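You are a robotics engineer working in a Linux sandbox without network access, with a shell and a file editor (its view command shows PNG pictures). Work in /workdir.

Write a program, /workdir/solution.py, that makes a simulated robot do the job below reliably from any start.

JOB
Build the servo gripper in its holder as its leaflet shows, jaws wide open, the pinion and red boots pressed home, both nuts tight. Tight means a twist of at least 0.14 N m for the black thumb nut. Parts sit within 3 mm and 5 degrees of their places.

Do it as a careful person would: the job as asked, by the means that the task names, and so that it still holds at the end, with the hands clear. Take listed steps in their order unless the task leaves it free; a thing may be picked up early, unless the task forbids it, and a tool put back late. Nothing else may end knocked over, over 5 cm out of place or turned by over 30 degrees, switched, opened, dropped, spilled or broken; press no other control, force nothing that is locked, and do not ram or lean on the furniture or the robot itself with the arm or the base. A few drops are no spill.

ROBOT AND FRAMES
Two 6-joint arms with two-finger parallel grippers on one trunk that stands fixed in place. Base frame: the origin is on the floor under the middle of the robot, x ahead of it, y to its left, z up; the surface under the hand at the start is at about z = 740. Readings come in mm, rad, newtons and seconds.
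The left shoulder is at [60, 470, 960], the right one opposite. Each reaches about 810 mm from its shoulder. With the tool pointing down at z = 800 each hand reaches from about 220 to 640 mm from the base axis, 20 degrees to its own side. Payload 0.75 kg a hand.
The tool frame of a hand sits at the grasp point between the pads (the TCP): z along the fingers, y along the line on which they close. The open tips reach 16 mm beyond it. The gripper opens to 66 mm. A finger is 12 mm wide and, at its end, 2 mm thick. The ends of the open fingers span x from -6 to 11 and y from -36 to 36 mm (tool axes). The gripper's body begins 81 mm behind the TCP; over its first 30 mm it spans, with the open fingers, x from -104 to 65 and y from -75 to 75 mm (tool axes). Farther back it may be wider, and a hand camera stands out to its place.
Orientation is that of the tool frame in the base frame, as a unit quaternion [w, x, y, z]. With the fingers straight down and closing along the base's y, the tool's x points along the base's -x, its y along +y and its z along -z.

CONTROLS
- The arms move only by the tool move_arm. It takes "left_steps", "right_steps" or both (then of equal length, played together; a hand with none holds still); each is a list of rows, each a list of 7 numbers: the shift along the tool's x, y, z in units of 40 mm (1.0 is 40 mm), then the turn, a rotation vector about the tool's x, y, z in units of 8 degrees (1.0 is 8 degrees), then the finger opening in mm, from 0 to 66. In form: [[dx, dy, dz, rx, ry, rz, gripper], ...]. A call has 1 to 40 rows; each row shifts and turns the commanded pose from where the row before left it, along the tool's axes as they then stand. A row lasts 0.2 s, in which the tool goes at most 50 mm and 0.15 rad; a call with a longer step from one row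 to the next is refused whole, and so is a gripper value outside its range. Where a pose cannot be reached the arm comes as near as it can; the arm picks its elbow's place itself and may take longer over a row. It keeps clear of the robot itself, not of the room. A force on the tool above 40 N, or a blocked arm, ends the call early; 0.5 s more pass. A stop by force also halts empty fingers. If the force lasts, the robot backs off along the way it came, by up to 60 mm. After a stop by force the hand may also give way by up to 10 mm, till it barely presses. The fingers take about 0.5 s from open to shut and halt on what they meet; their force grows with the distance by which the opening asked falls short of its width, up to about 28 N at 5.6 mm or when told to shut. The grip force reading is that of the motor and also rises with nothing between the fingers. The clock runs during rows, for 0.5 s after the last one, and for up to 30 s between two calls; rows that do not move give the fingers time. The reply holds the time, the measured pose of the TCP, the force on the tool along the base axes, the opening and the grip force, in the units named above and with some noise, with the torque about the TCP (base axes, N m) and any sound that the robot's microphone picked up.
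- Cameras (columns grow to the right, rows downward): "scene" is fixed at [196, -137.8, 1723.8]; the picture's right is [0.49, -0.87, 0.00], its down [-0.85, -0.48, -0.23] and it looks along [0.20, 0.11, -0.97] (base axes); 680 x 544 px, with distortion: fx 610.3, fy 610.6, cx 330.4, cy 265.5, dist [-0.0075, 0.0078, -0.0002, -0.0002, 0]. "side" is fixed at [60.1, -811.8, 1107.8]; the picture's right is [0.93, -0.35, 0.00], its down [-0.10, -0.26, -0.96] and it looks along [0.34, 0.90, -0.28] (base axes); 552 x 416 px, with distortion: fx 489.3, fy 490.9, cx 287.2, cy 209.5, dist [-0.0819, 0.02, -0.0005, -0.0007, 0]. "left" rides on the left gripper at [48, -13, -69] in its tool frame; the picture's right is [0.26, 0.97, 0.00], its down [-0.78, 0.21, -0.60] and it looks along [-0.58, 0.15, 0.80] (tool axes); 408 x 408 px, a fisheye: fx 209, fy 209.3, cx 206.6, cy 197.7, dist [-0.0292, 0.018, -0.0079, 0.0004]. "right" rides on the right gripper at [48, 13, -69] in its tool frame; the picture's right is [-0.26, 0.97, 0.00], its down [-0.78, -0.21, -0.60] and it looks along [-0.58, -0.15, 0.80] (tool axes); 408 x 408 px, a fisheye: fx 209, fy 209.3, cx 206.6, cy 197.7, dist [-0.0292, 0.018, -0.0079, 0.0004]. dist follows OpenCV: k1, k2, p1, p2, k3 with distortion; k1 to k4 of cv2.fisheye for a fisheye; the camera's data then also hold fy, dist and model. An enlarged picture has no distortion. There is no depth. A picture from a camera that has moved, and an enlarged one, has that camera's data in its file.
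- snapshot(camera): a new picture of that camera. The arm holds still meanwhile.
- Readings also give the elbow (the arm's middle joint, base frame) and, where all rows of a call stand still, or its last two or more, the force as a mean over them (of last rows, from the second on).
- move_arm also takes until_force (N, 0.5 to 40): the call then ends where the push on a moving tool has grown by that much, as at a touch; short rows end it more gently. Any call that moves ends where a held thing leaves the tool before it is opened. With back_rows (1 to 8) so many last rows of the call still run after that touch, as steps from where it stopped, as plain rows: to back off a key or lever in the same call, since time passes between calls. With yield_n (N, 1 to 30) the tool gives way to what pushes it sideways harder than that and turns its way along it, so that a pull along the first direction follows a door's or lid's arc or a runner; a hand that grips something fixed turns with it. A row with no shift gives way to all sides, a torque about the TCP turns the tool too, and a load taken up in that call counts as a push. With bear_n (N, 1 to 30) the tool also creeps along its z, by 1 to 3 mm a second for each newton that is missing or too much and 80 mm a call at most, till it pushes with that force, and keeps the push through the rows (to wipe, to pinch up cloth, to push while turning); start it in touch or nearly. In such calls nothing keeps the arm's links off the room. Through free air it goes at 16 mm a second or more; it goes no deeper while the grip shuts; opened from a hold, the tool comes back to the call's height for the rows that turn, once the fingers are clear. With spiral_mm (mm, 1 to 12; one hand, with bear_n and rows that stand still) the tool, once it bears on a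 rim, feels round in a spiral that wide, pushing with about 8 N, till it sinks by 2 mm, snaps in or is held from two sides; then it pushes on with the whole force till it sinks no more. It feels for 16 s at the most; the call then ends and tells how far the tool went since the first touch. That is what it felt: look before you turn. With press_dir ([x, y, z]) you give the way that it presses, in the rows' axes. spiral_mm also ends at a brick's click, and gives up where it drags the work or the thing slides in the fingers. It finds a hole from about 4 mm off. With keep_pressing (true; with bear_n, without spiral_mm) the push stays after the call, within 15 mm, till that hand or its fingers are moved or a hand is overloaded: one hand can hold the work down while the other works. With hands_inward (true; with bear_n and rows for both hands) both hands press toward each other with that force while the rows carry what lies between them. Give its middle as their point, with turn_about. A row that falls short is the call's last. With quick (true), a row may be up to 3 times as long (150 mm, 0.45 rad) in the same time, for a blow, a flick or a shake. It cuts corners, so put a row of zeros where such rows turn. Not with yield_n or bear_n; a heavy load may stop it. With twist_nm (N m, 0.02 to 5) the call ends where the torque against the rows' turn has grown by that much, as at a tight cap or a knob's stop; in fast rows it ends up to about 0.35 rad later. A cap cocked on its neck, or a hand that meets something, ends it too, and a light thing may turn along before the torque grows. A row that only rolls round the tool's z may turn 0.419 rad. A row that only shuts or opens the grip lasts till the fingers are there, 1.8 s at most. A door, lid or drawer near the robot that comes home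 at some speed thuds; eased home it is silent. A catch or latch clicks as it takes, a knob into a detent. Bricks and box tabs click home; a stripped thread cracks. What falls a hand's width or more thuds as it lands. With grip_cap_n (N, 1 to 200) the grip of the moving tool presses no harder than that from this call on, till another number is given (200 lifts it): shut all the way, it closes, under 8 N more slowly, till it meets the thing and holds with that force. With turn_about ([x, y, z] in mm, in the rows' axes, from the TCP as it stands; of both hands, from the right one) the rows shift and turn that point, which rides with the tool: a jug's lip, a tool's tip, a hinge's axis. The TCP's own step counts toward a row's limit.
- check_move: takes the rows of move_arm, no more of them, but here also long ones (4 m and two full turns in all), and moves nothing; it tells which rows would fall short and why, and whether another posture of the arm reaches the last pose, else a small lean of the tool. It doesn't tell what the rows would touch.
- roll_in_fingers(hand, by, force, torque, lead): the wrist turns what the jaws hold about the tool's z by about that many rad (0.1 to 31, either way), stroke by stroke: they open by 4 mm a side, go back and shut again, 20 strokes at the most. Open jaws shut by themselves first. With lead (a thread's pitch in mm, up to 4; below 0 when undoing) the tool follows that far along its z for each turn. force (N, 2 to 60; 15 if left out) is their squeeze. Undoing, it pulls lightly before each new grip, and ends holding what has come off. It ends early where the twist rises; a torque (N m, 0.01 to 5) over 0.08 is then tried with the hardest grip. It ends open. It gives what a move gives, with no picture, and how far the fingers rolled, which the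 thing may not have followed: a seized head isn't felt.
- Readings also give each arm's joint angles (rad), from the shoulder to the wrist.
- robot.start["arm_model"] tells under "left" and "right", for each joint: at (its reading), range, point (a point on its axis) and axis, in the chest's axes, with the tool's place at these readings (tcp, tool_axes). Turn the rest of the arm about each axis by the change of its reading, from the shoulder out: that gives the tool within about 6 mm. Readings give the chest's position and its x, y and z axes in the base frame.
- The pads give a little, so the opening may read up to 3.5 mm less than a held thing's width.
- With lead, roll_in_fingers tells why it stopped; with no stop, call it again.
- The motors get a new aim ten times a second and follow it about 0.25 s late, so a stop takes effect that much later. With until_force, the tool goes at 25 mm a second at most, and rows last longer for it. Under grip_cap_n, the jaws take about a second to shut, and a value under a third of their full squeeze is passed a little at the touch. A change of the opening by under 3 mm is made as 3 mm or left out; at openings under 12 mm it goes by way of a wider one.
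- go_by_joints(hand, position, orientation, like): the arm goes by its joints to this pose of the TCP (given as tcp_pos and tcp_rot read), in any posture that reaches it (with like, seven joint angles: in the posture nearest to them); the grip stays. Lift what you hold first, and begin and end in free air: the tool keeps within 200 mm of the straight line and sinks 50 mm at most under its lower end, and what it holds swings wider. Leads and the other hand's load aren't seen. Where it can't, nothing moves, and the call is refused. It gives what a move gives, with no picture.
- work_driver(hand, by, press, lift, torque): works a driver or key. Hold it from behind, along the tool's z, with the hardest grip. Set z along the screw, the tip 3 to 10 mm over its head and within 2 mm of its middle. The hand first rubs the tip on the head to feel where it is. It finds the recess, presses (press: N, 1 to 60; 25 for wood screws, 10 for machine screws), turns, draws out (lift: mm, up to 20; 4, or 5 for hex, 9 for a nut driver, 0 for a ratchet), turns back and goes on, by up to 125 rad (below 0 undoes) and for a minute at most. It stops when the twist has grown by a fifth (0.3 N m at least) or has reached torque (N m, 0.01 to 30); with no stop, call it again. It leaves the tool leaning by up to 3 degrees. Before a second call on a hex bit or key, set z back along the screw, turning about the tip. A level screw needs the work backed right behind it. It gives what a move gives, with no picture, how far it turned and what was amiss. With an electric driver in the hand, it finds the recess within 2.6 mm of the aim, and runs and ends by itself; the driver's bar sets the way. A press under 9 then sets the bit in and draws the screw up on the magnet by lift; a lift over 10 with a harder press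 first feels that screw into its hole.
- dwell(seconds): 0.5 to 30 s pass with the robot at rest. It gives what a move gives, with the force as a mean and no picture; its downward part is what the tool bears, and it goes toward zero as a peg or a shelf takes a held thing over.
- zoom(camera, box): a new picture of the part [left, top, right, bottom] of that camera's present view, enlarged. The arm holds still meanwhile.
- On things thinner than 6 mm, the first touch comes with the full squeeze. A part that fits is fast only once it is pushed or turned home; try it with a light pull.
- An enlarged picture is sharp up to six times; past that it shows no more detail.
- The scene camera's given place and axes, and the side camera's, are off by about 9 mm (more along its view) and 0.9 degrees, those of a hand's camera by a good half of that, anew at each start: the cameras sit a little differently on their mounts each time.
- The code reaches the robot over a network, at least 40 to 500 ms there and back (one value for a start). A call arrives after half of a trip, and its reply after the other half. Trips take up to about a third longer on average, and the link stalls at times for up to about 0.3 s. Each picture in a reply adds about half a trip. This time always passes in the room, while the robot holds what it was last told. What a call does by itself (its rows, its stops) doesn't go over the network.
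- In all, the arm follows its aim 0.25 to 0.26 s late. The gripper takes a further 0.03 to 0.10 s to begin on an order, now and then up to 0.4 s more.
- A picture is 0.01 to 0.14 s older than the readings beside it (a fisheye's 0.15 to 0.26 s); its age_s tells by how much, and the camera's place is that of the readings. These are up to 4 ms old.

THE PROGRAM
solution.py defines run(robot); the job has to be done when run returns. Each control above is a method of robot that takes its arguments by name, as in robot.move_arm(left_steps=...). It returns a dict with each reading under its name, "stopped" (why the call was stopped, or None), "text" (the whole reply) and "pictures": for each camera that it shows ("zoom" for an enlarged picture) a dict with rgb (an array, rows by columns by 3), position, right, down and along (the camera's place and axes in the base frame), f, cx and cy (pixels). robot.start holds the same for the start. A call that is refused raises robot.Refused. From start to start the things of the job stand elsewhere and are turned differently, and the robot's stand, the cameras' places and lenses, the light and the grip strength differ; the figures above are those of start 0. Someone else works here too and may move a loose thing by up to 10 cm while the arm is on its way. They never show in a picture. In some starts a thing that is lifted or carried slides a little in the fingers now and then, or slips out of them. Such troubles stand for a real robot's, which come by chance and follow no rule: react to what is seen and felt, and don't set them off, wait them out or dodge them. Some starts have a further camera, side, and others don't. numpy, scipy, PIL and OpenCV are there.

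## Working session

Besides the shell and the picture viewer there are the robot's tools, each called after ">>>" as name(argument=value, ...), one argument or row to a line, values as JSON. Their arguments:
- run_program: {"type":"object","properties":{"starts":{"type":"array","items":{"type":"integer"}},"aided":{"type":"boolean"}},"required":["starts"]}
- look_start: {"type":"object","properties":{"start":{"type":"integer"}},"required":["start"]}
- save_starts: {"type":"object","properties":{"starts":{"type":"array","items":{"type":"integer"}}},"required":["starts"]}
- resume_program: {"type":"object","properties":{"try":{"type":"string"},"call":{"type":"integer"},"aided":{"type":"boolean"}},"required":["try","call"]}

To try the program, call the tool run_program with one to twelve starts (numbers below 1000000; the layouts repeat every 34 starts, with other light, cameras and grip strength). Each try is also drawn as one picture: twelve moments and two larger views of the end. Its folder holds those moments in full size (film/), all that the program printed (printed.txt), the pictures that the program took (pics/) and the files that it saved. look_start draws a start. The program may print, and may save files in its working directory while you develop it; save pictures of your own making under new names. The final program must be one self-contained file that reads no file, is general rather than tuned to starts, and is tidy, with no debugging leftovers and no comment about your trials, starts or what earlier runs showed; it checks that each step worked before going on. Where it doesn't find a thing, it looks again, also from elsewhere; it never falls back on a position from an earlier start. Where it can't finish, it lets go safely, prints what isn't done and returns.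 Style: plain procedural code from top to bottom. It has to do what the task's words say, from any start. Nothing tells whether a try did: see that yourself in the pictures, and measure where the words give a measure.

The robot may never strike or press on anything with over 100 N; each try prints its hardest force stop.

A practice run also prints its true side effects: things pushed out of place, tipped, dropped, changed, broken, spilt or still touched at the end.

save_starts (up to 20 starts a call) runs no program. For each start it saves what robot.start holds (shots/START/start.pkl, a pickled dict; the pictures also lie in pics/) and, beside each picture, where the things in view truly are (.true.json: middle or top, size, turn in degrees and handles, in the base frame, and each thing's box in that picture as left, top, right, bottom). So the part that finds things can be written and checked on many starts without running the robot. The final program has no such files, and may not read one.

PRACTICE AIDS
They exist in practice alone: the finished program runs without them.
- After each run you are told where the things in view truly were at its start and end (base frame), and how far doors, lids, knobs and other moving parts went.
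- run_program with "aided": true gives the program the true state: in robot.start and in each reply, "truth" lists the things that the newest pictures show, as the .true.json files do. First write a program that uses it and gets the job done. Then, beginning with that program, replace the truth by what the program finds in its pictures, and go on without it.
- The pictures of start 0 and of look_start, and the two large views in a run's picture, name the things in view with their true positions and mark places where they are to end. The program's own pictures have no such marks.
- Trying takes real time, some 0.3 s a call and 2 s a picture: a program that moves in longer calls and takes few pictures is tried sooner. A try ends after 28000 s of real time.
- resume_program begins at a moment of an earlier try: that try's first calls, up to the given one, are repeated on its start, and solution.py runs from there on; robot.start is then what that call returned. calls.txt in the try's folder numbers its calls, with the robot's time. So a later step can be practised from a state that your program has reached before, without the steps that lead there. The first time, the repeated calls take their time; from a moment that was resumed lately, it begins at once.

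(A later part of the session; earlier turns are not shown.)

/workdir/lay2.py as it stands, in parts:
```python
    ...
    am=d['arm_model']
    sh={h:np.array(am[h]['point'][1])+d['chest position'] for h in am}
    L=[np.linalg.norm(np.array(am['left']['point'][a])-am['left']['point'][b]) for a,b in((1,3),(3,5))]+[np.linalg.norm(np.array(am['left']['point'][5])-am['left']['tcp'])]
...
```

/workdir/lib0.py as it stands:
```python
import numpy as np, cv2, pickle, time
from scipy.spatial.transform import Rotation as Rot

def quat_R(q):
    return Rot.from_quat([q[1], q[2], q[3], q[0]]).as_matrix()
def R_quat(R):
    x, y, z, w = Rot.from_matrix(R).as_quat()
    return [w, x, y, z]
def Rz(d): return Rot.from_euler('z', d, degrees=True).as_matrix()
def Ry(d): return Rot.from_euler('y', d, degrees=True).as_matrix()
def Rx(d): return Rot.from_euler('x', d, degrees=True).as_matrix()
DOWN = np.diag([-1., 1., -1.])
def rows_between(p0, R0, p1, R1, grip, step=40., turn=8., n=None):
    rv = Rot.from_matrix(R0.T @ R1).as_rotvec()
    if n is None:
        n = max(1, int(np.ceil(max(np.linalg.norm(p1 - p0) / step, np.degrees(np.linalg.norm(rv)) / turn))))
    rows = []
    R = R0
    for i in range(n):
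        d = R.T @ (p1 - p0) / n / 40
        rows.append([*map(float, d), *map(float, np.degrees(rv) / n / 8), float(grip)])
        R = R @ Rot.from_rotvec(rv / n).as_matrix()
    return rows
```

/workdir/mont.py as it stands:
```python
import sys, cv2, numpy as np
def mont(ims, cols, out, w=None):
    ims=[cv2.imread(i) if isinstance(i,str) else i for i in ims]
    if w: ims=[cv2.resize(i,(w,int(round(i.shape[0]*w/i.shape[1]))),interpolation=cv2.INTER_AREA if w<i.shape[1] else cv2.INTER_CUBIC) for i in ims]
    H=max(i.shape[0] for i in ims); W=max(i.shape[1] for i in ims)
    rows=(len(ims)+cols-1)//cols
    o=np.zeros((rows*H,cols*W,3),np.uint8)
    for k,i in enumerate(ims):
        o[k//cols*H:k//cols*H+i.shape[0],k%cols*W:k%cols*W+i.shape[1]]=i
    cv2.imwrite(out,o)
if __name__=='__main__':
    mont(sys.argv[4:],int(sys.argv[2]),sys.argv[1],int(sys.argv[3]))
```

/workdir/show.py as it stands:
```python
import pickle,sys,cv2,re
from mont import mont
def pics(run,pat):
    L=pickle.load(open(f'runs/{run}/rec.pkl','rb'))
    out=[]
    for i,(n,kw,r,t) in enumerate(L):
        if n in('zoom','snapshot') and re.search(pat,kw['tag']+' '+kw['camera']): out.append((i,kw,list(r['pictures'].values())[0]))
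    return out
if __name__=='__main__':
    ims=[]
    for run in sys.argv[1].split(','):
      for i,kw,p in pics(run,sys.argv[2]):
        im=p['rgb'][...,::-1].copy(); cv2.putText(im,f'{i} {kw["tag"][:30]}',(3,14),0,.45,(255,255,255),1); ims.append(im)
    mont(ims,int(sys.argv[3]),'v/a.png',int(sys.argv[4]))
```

View /workdir/v/a.png

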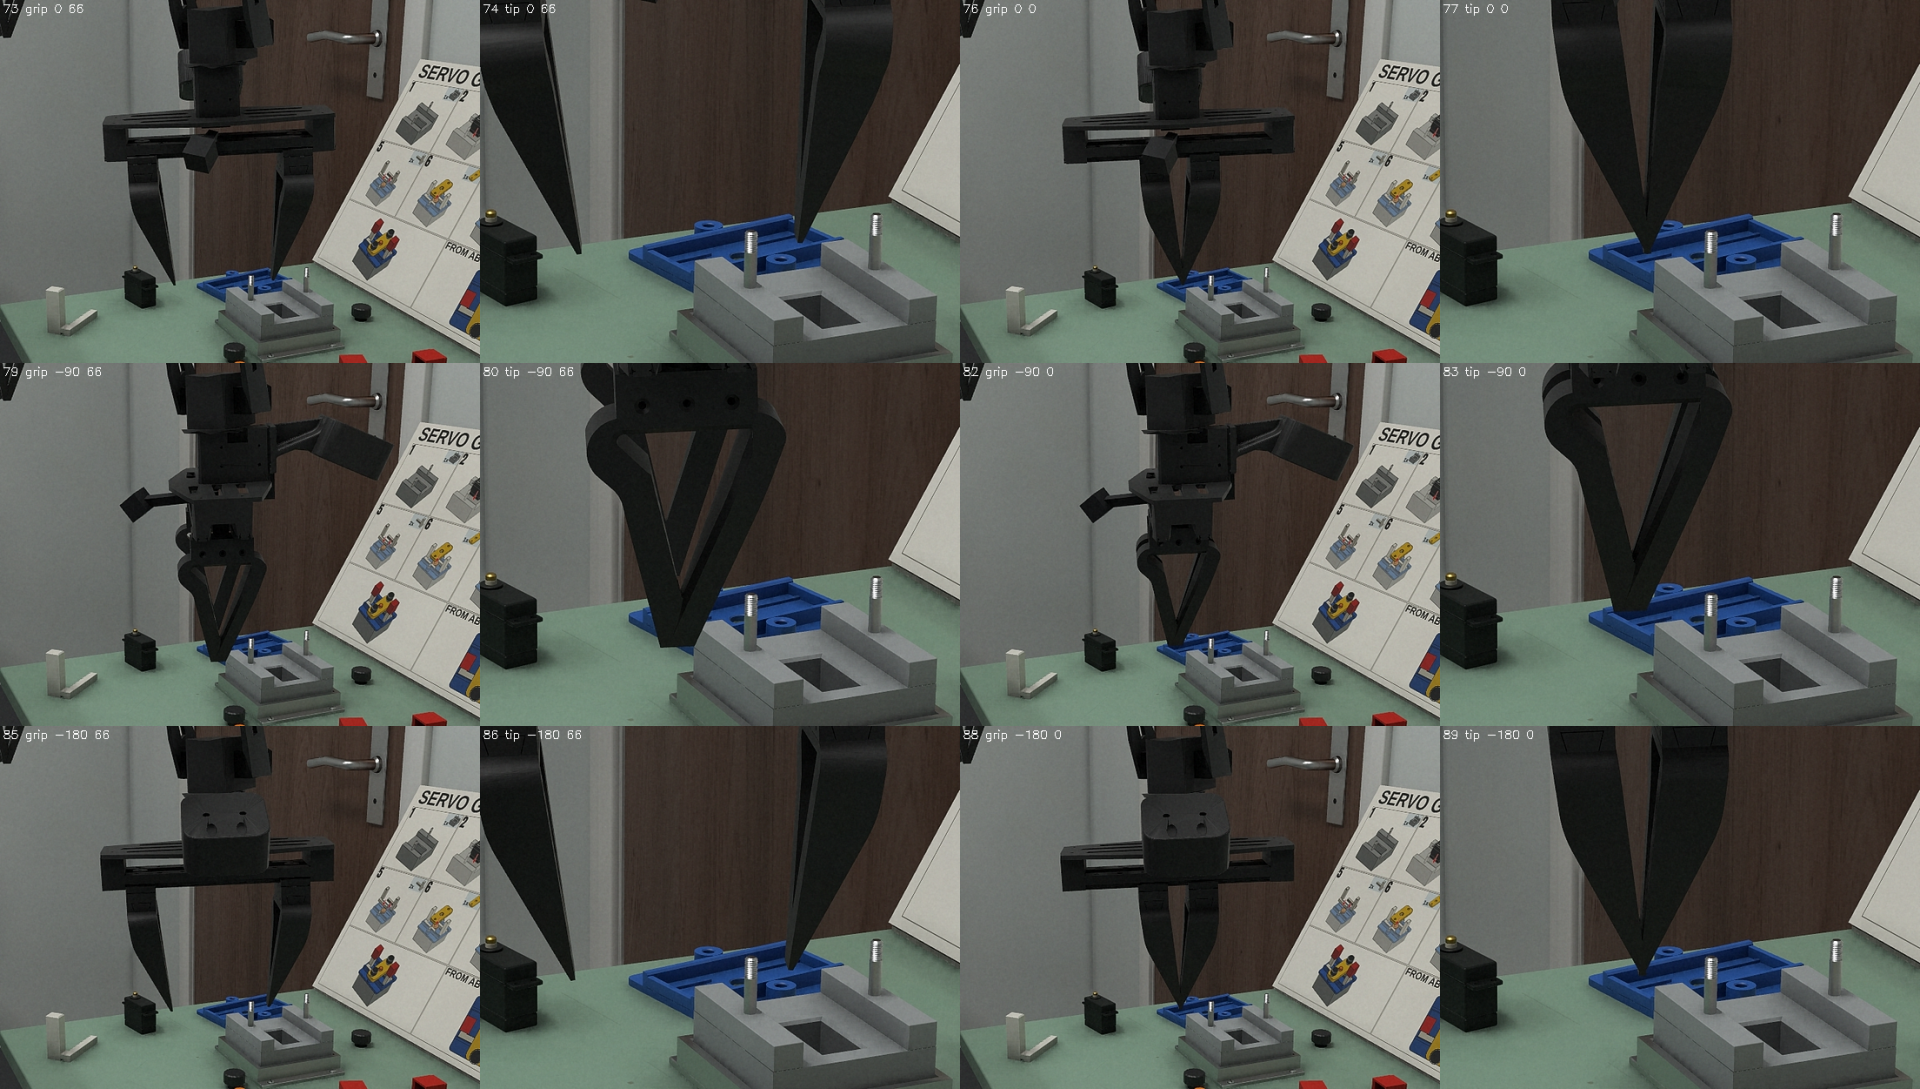

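```bash
cd /workdir; python3 show.py 006_start0,006_start8 '(servo|rack).* (side|left|right)' 6 320; cp v/a.png v/b.png; python3 show.py 006_start0,006_start8 '(pinion|nut|boot).* (side|left|right)' 6 320
```

```text
(no output)
```

View /workdir/v/b.png

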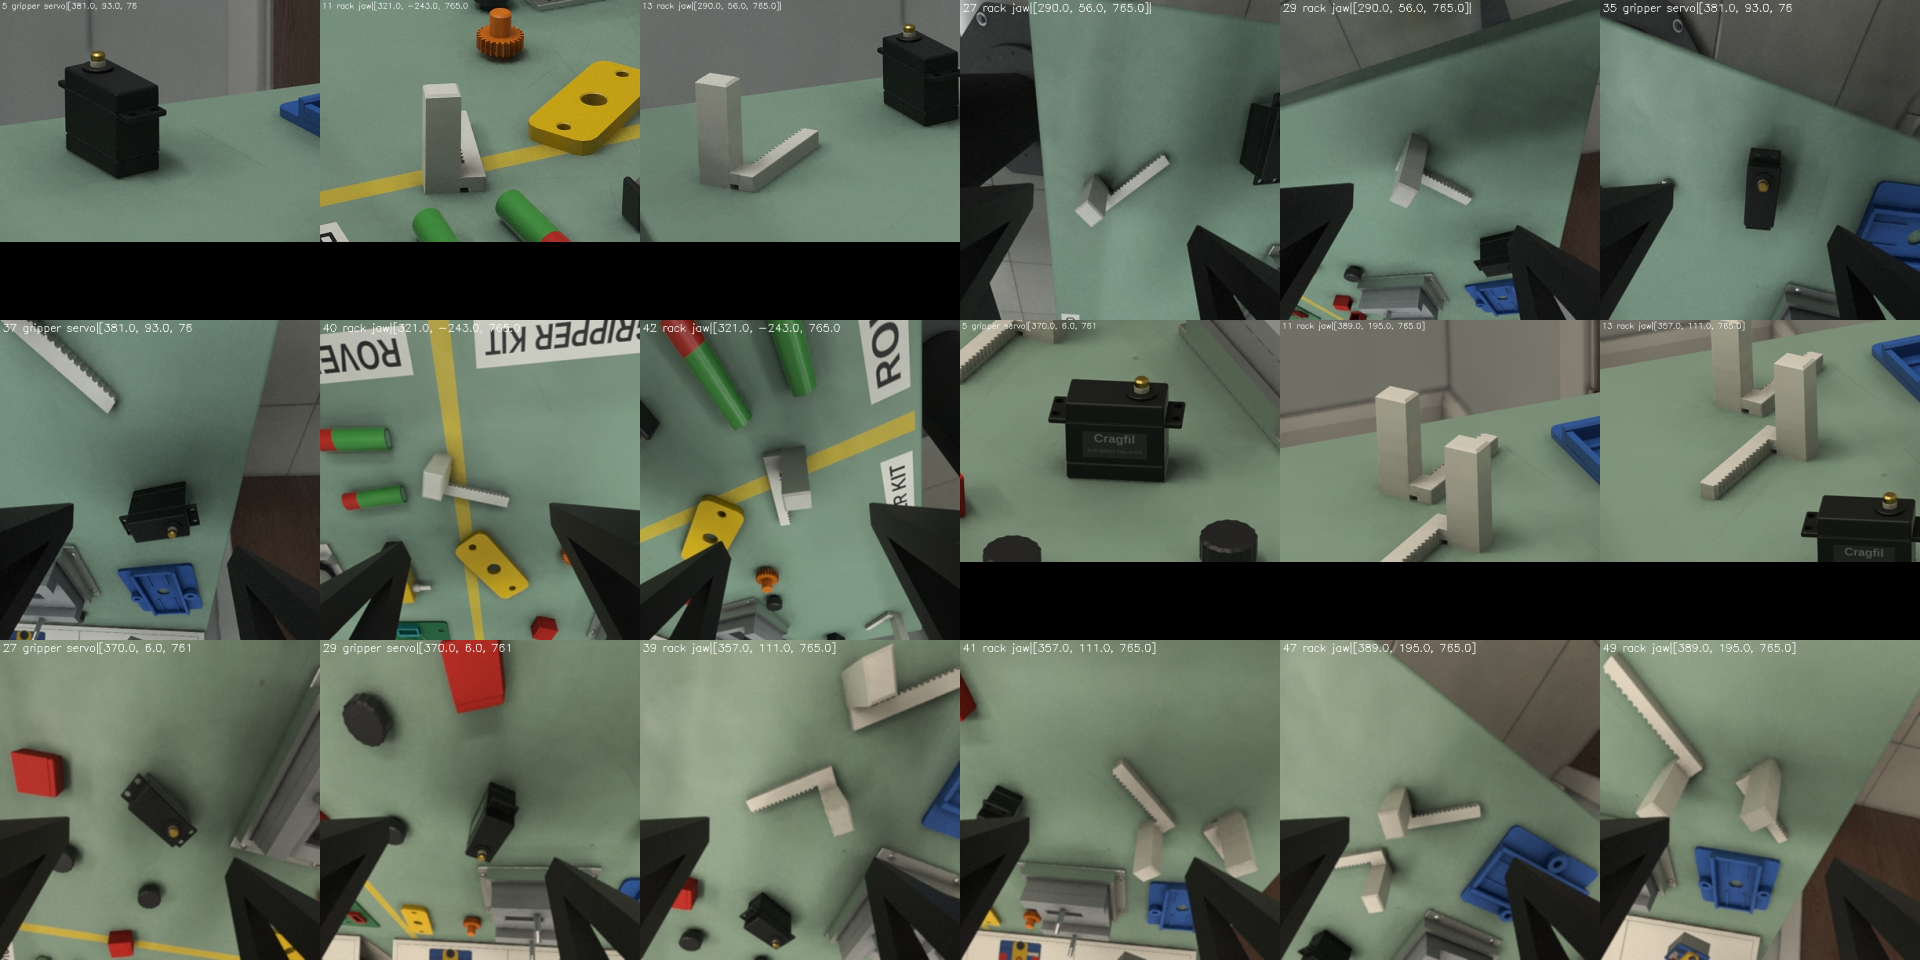

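View /workdir/v/a.png

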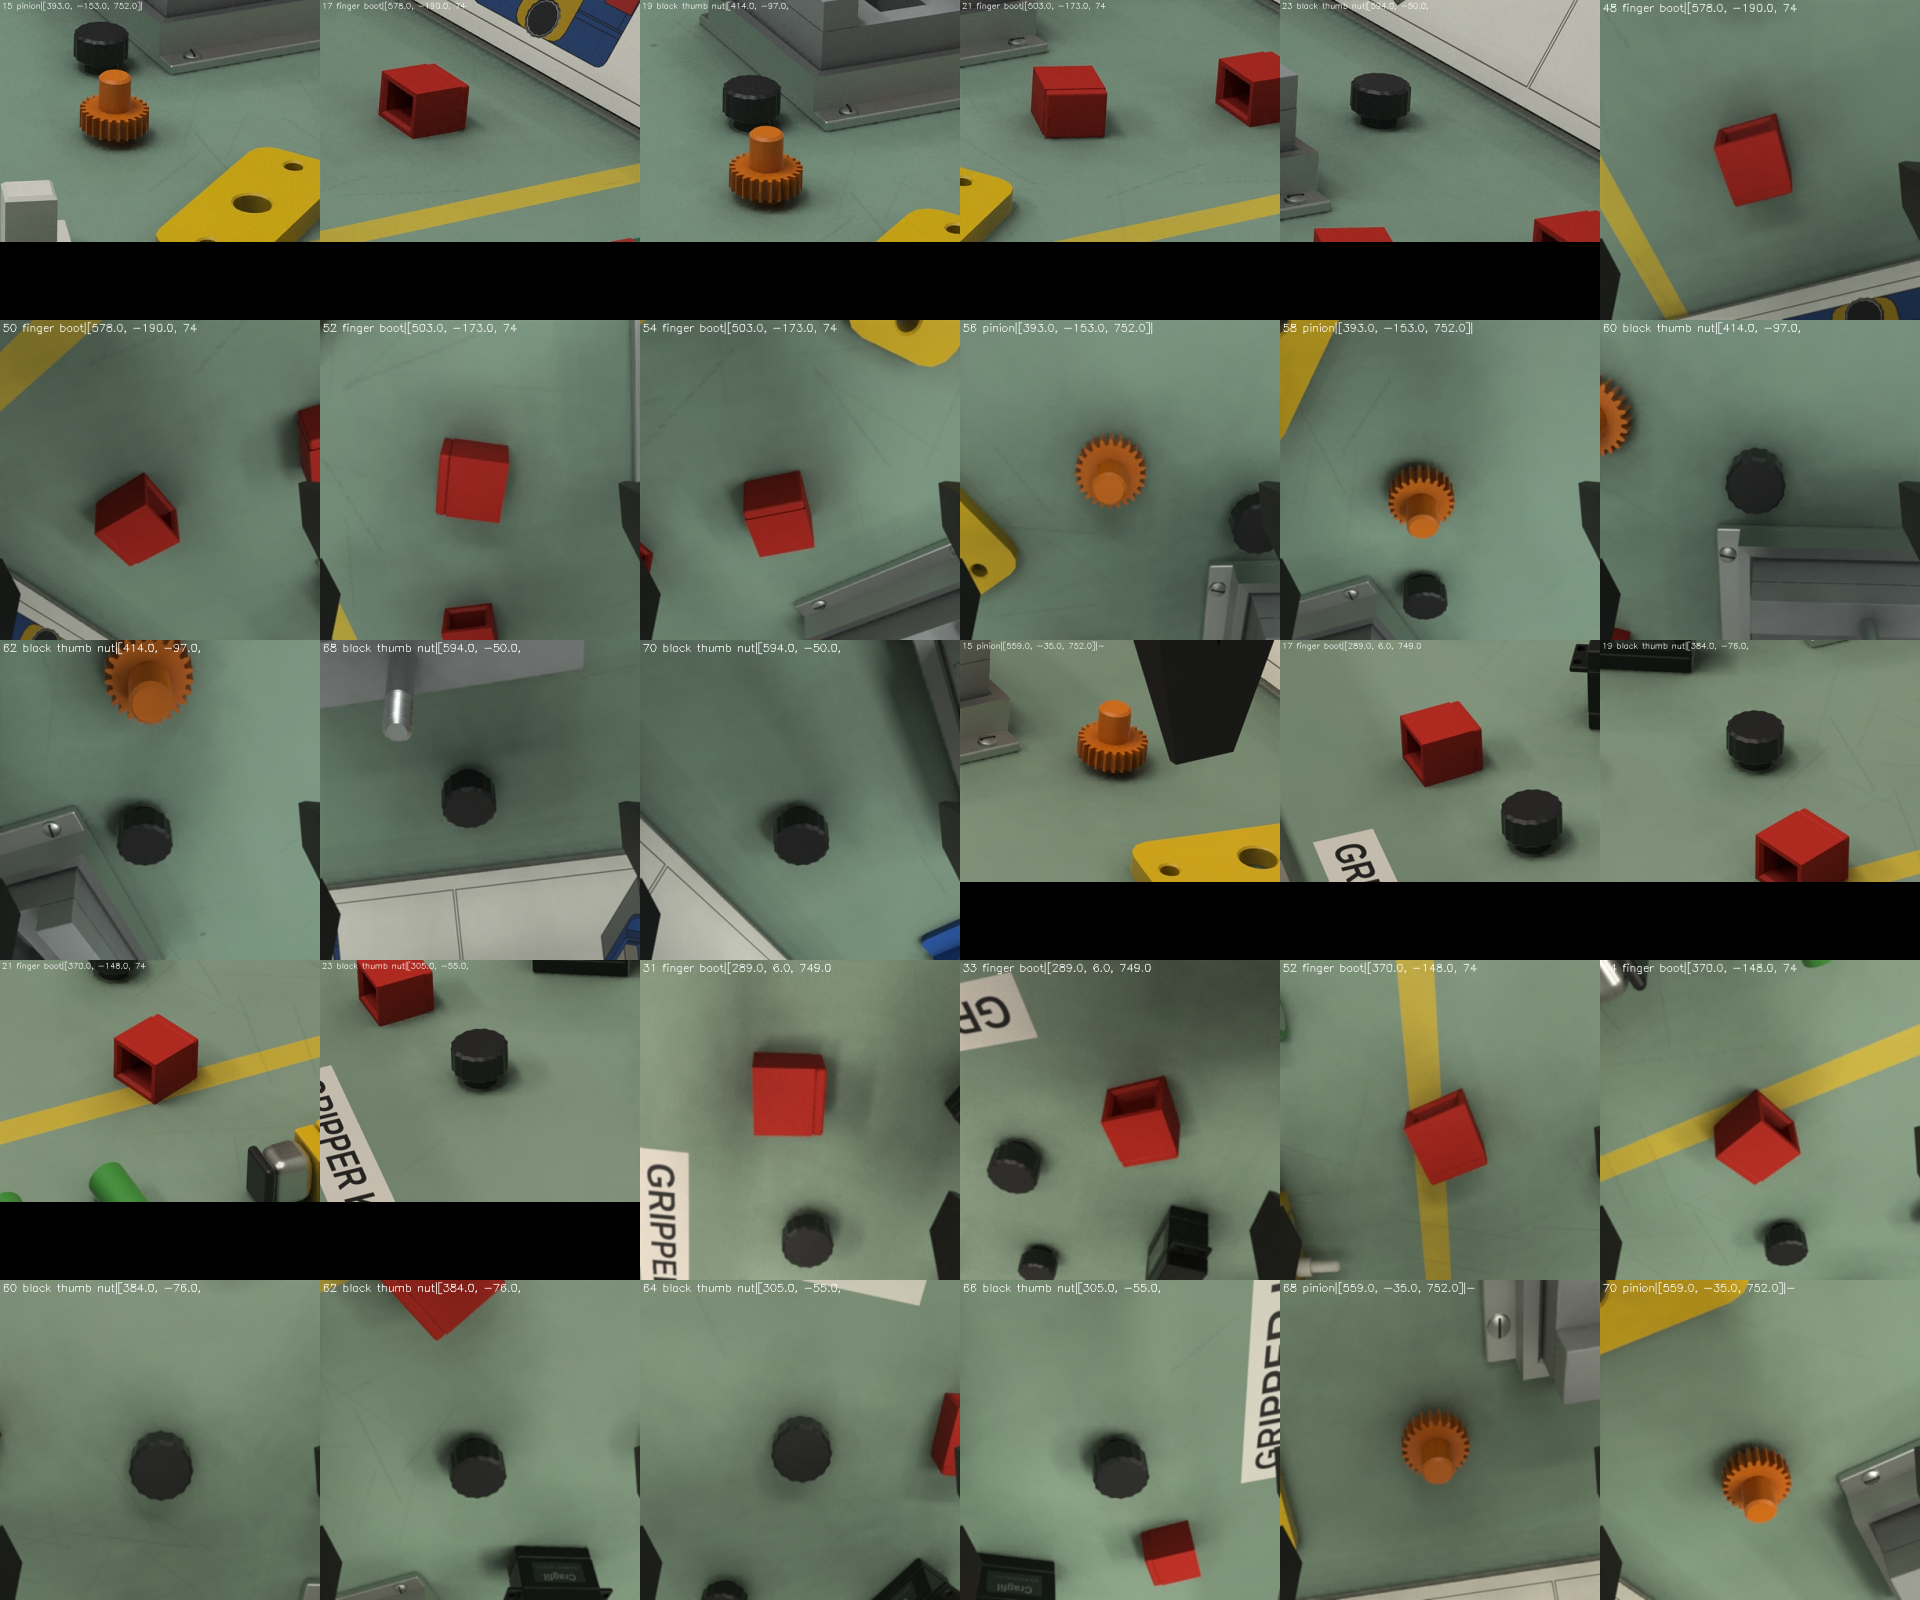

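```bash
cd /workdir; cat > rect.py <<'EOF'
import numpy as np,cv2,pickle
from show import pics
from lib0 import *
from mont import mont
def proj(c,P):
    v=P-c['position']; z=v@c['along']; return np.stack([v@c['right']/z*c['f']+c['cx'],v@c['down']/z*c['f']+c['cy']],-1)
def rect(c,o,ex,ey,half,s,gain=1.5):
    g=np.arange(-half,half,1/s); X,Y=np.meshgrid(g,-g)
    u=proj(c,o+X[...,None]*ex+Y[...,None]*ey).astype(np.float32)
    im=cv2.remap(c['rgb'][...,::-1],u[...,0],u[...,1],cv2.INTER_CUBIC)
    im=(255*(im/255.)**(1/gain)).astype(np.uint8)
    o2=im.copy()
    for k in range(-int(half//10)*10,int(half),10):
        x=int(round((k+half)*s)); cv2.line(o2,(x,0),(x,9999),(0,255,255),1); cv2.line(o2,(0,x),(9999,x),(0,255,255),1)
        cv2.putText(im,str(k),(x+2,12),0,.4,(0,0,0),1); cv2.putText(im,str(-k),(2,x-2),0,.4,(0,0,0),1)
    return cv2.addWeighted(im,.8,o2,.2,0)
if __name__=='__main__':
    out=[]
    for nm,z,half,s in (('housing',784,75,6),('guide',748,62,7.25),('servo',776,40,11.25),('jaw|.321',748,45,10)):
        i,kw,c=pics('006_start0',nm.replace('|','\|')+'.*scene')[0]
        _,ce,yaw=kw['tag'].split('|'); ce=np.array(eval(ce)); R=Rz(float(yaw)); ce[2]=z
        out.append(rect(c,ce,R[:,0],R[:,1],half,s))
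    mont(out,2,'v/a.png')
EOF
python3 rect.py 2>/dev/null
```

```text
(no output)
```

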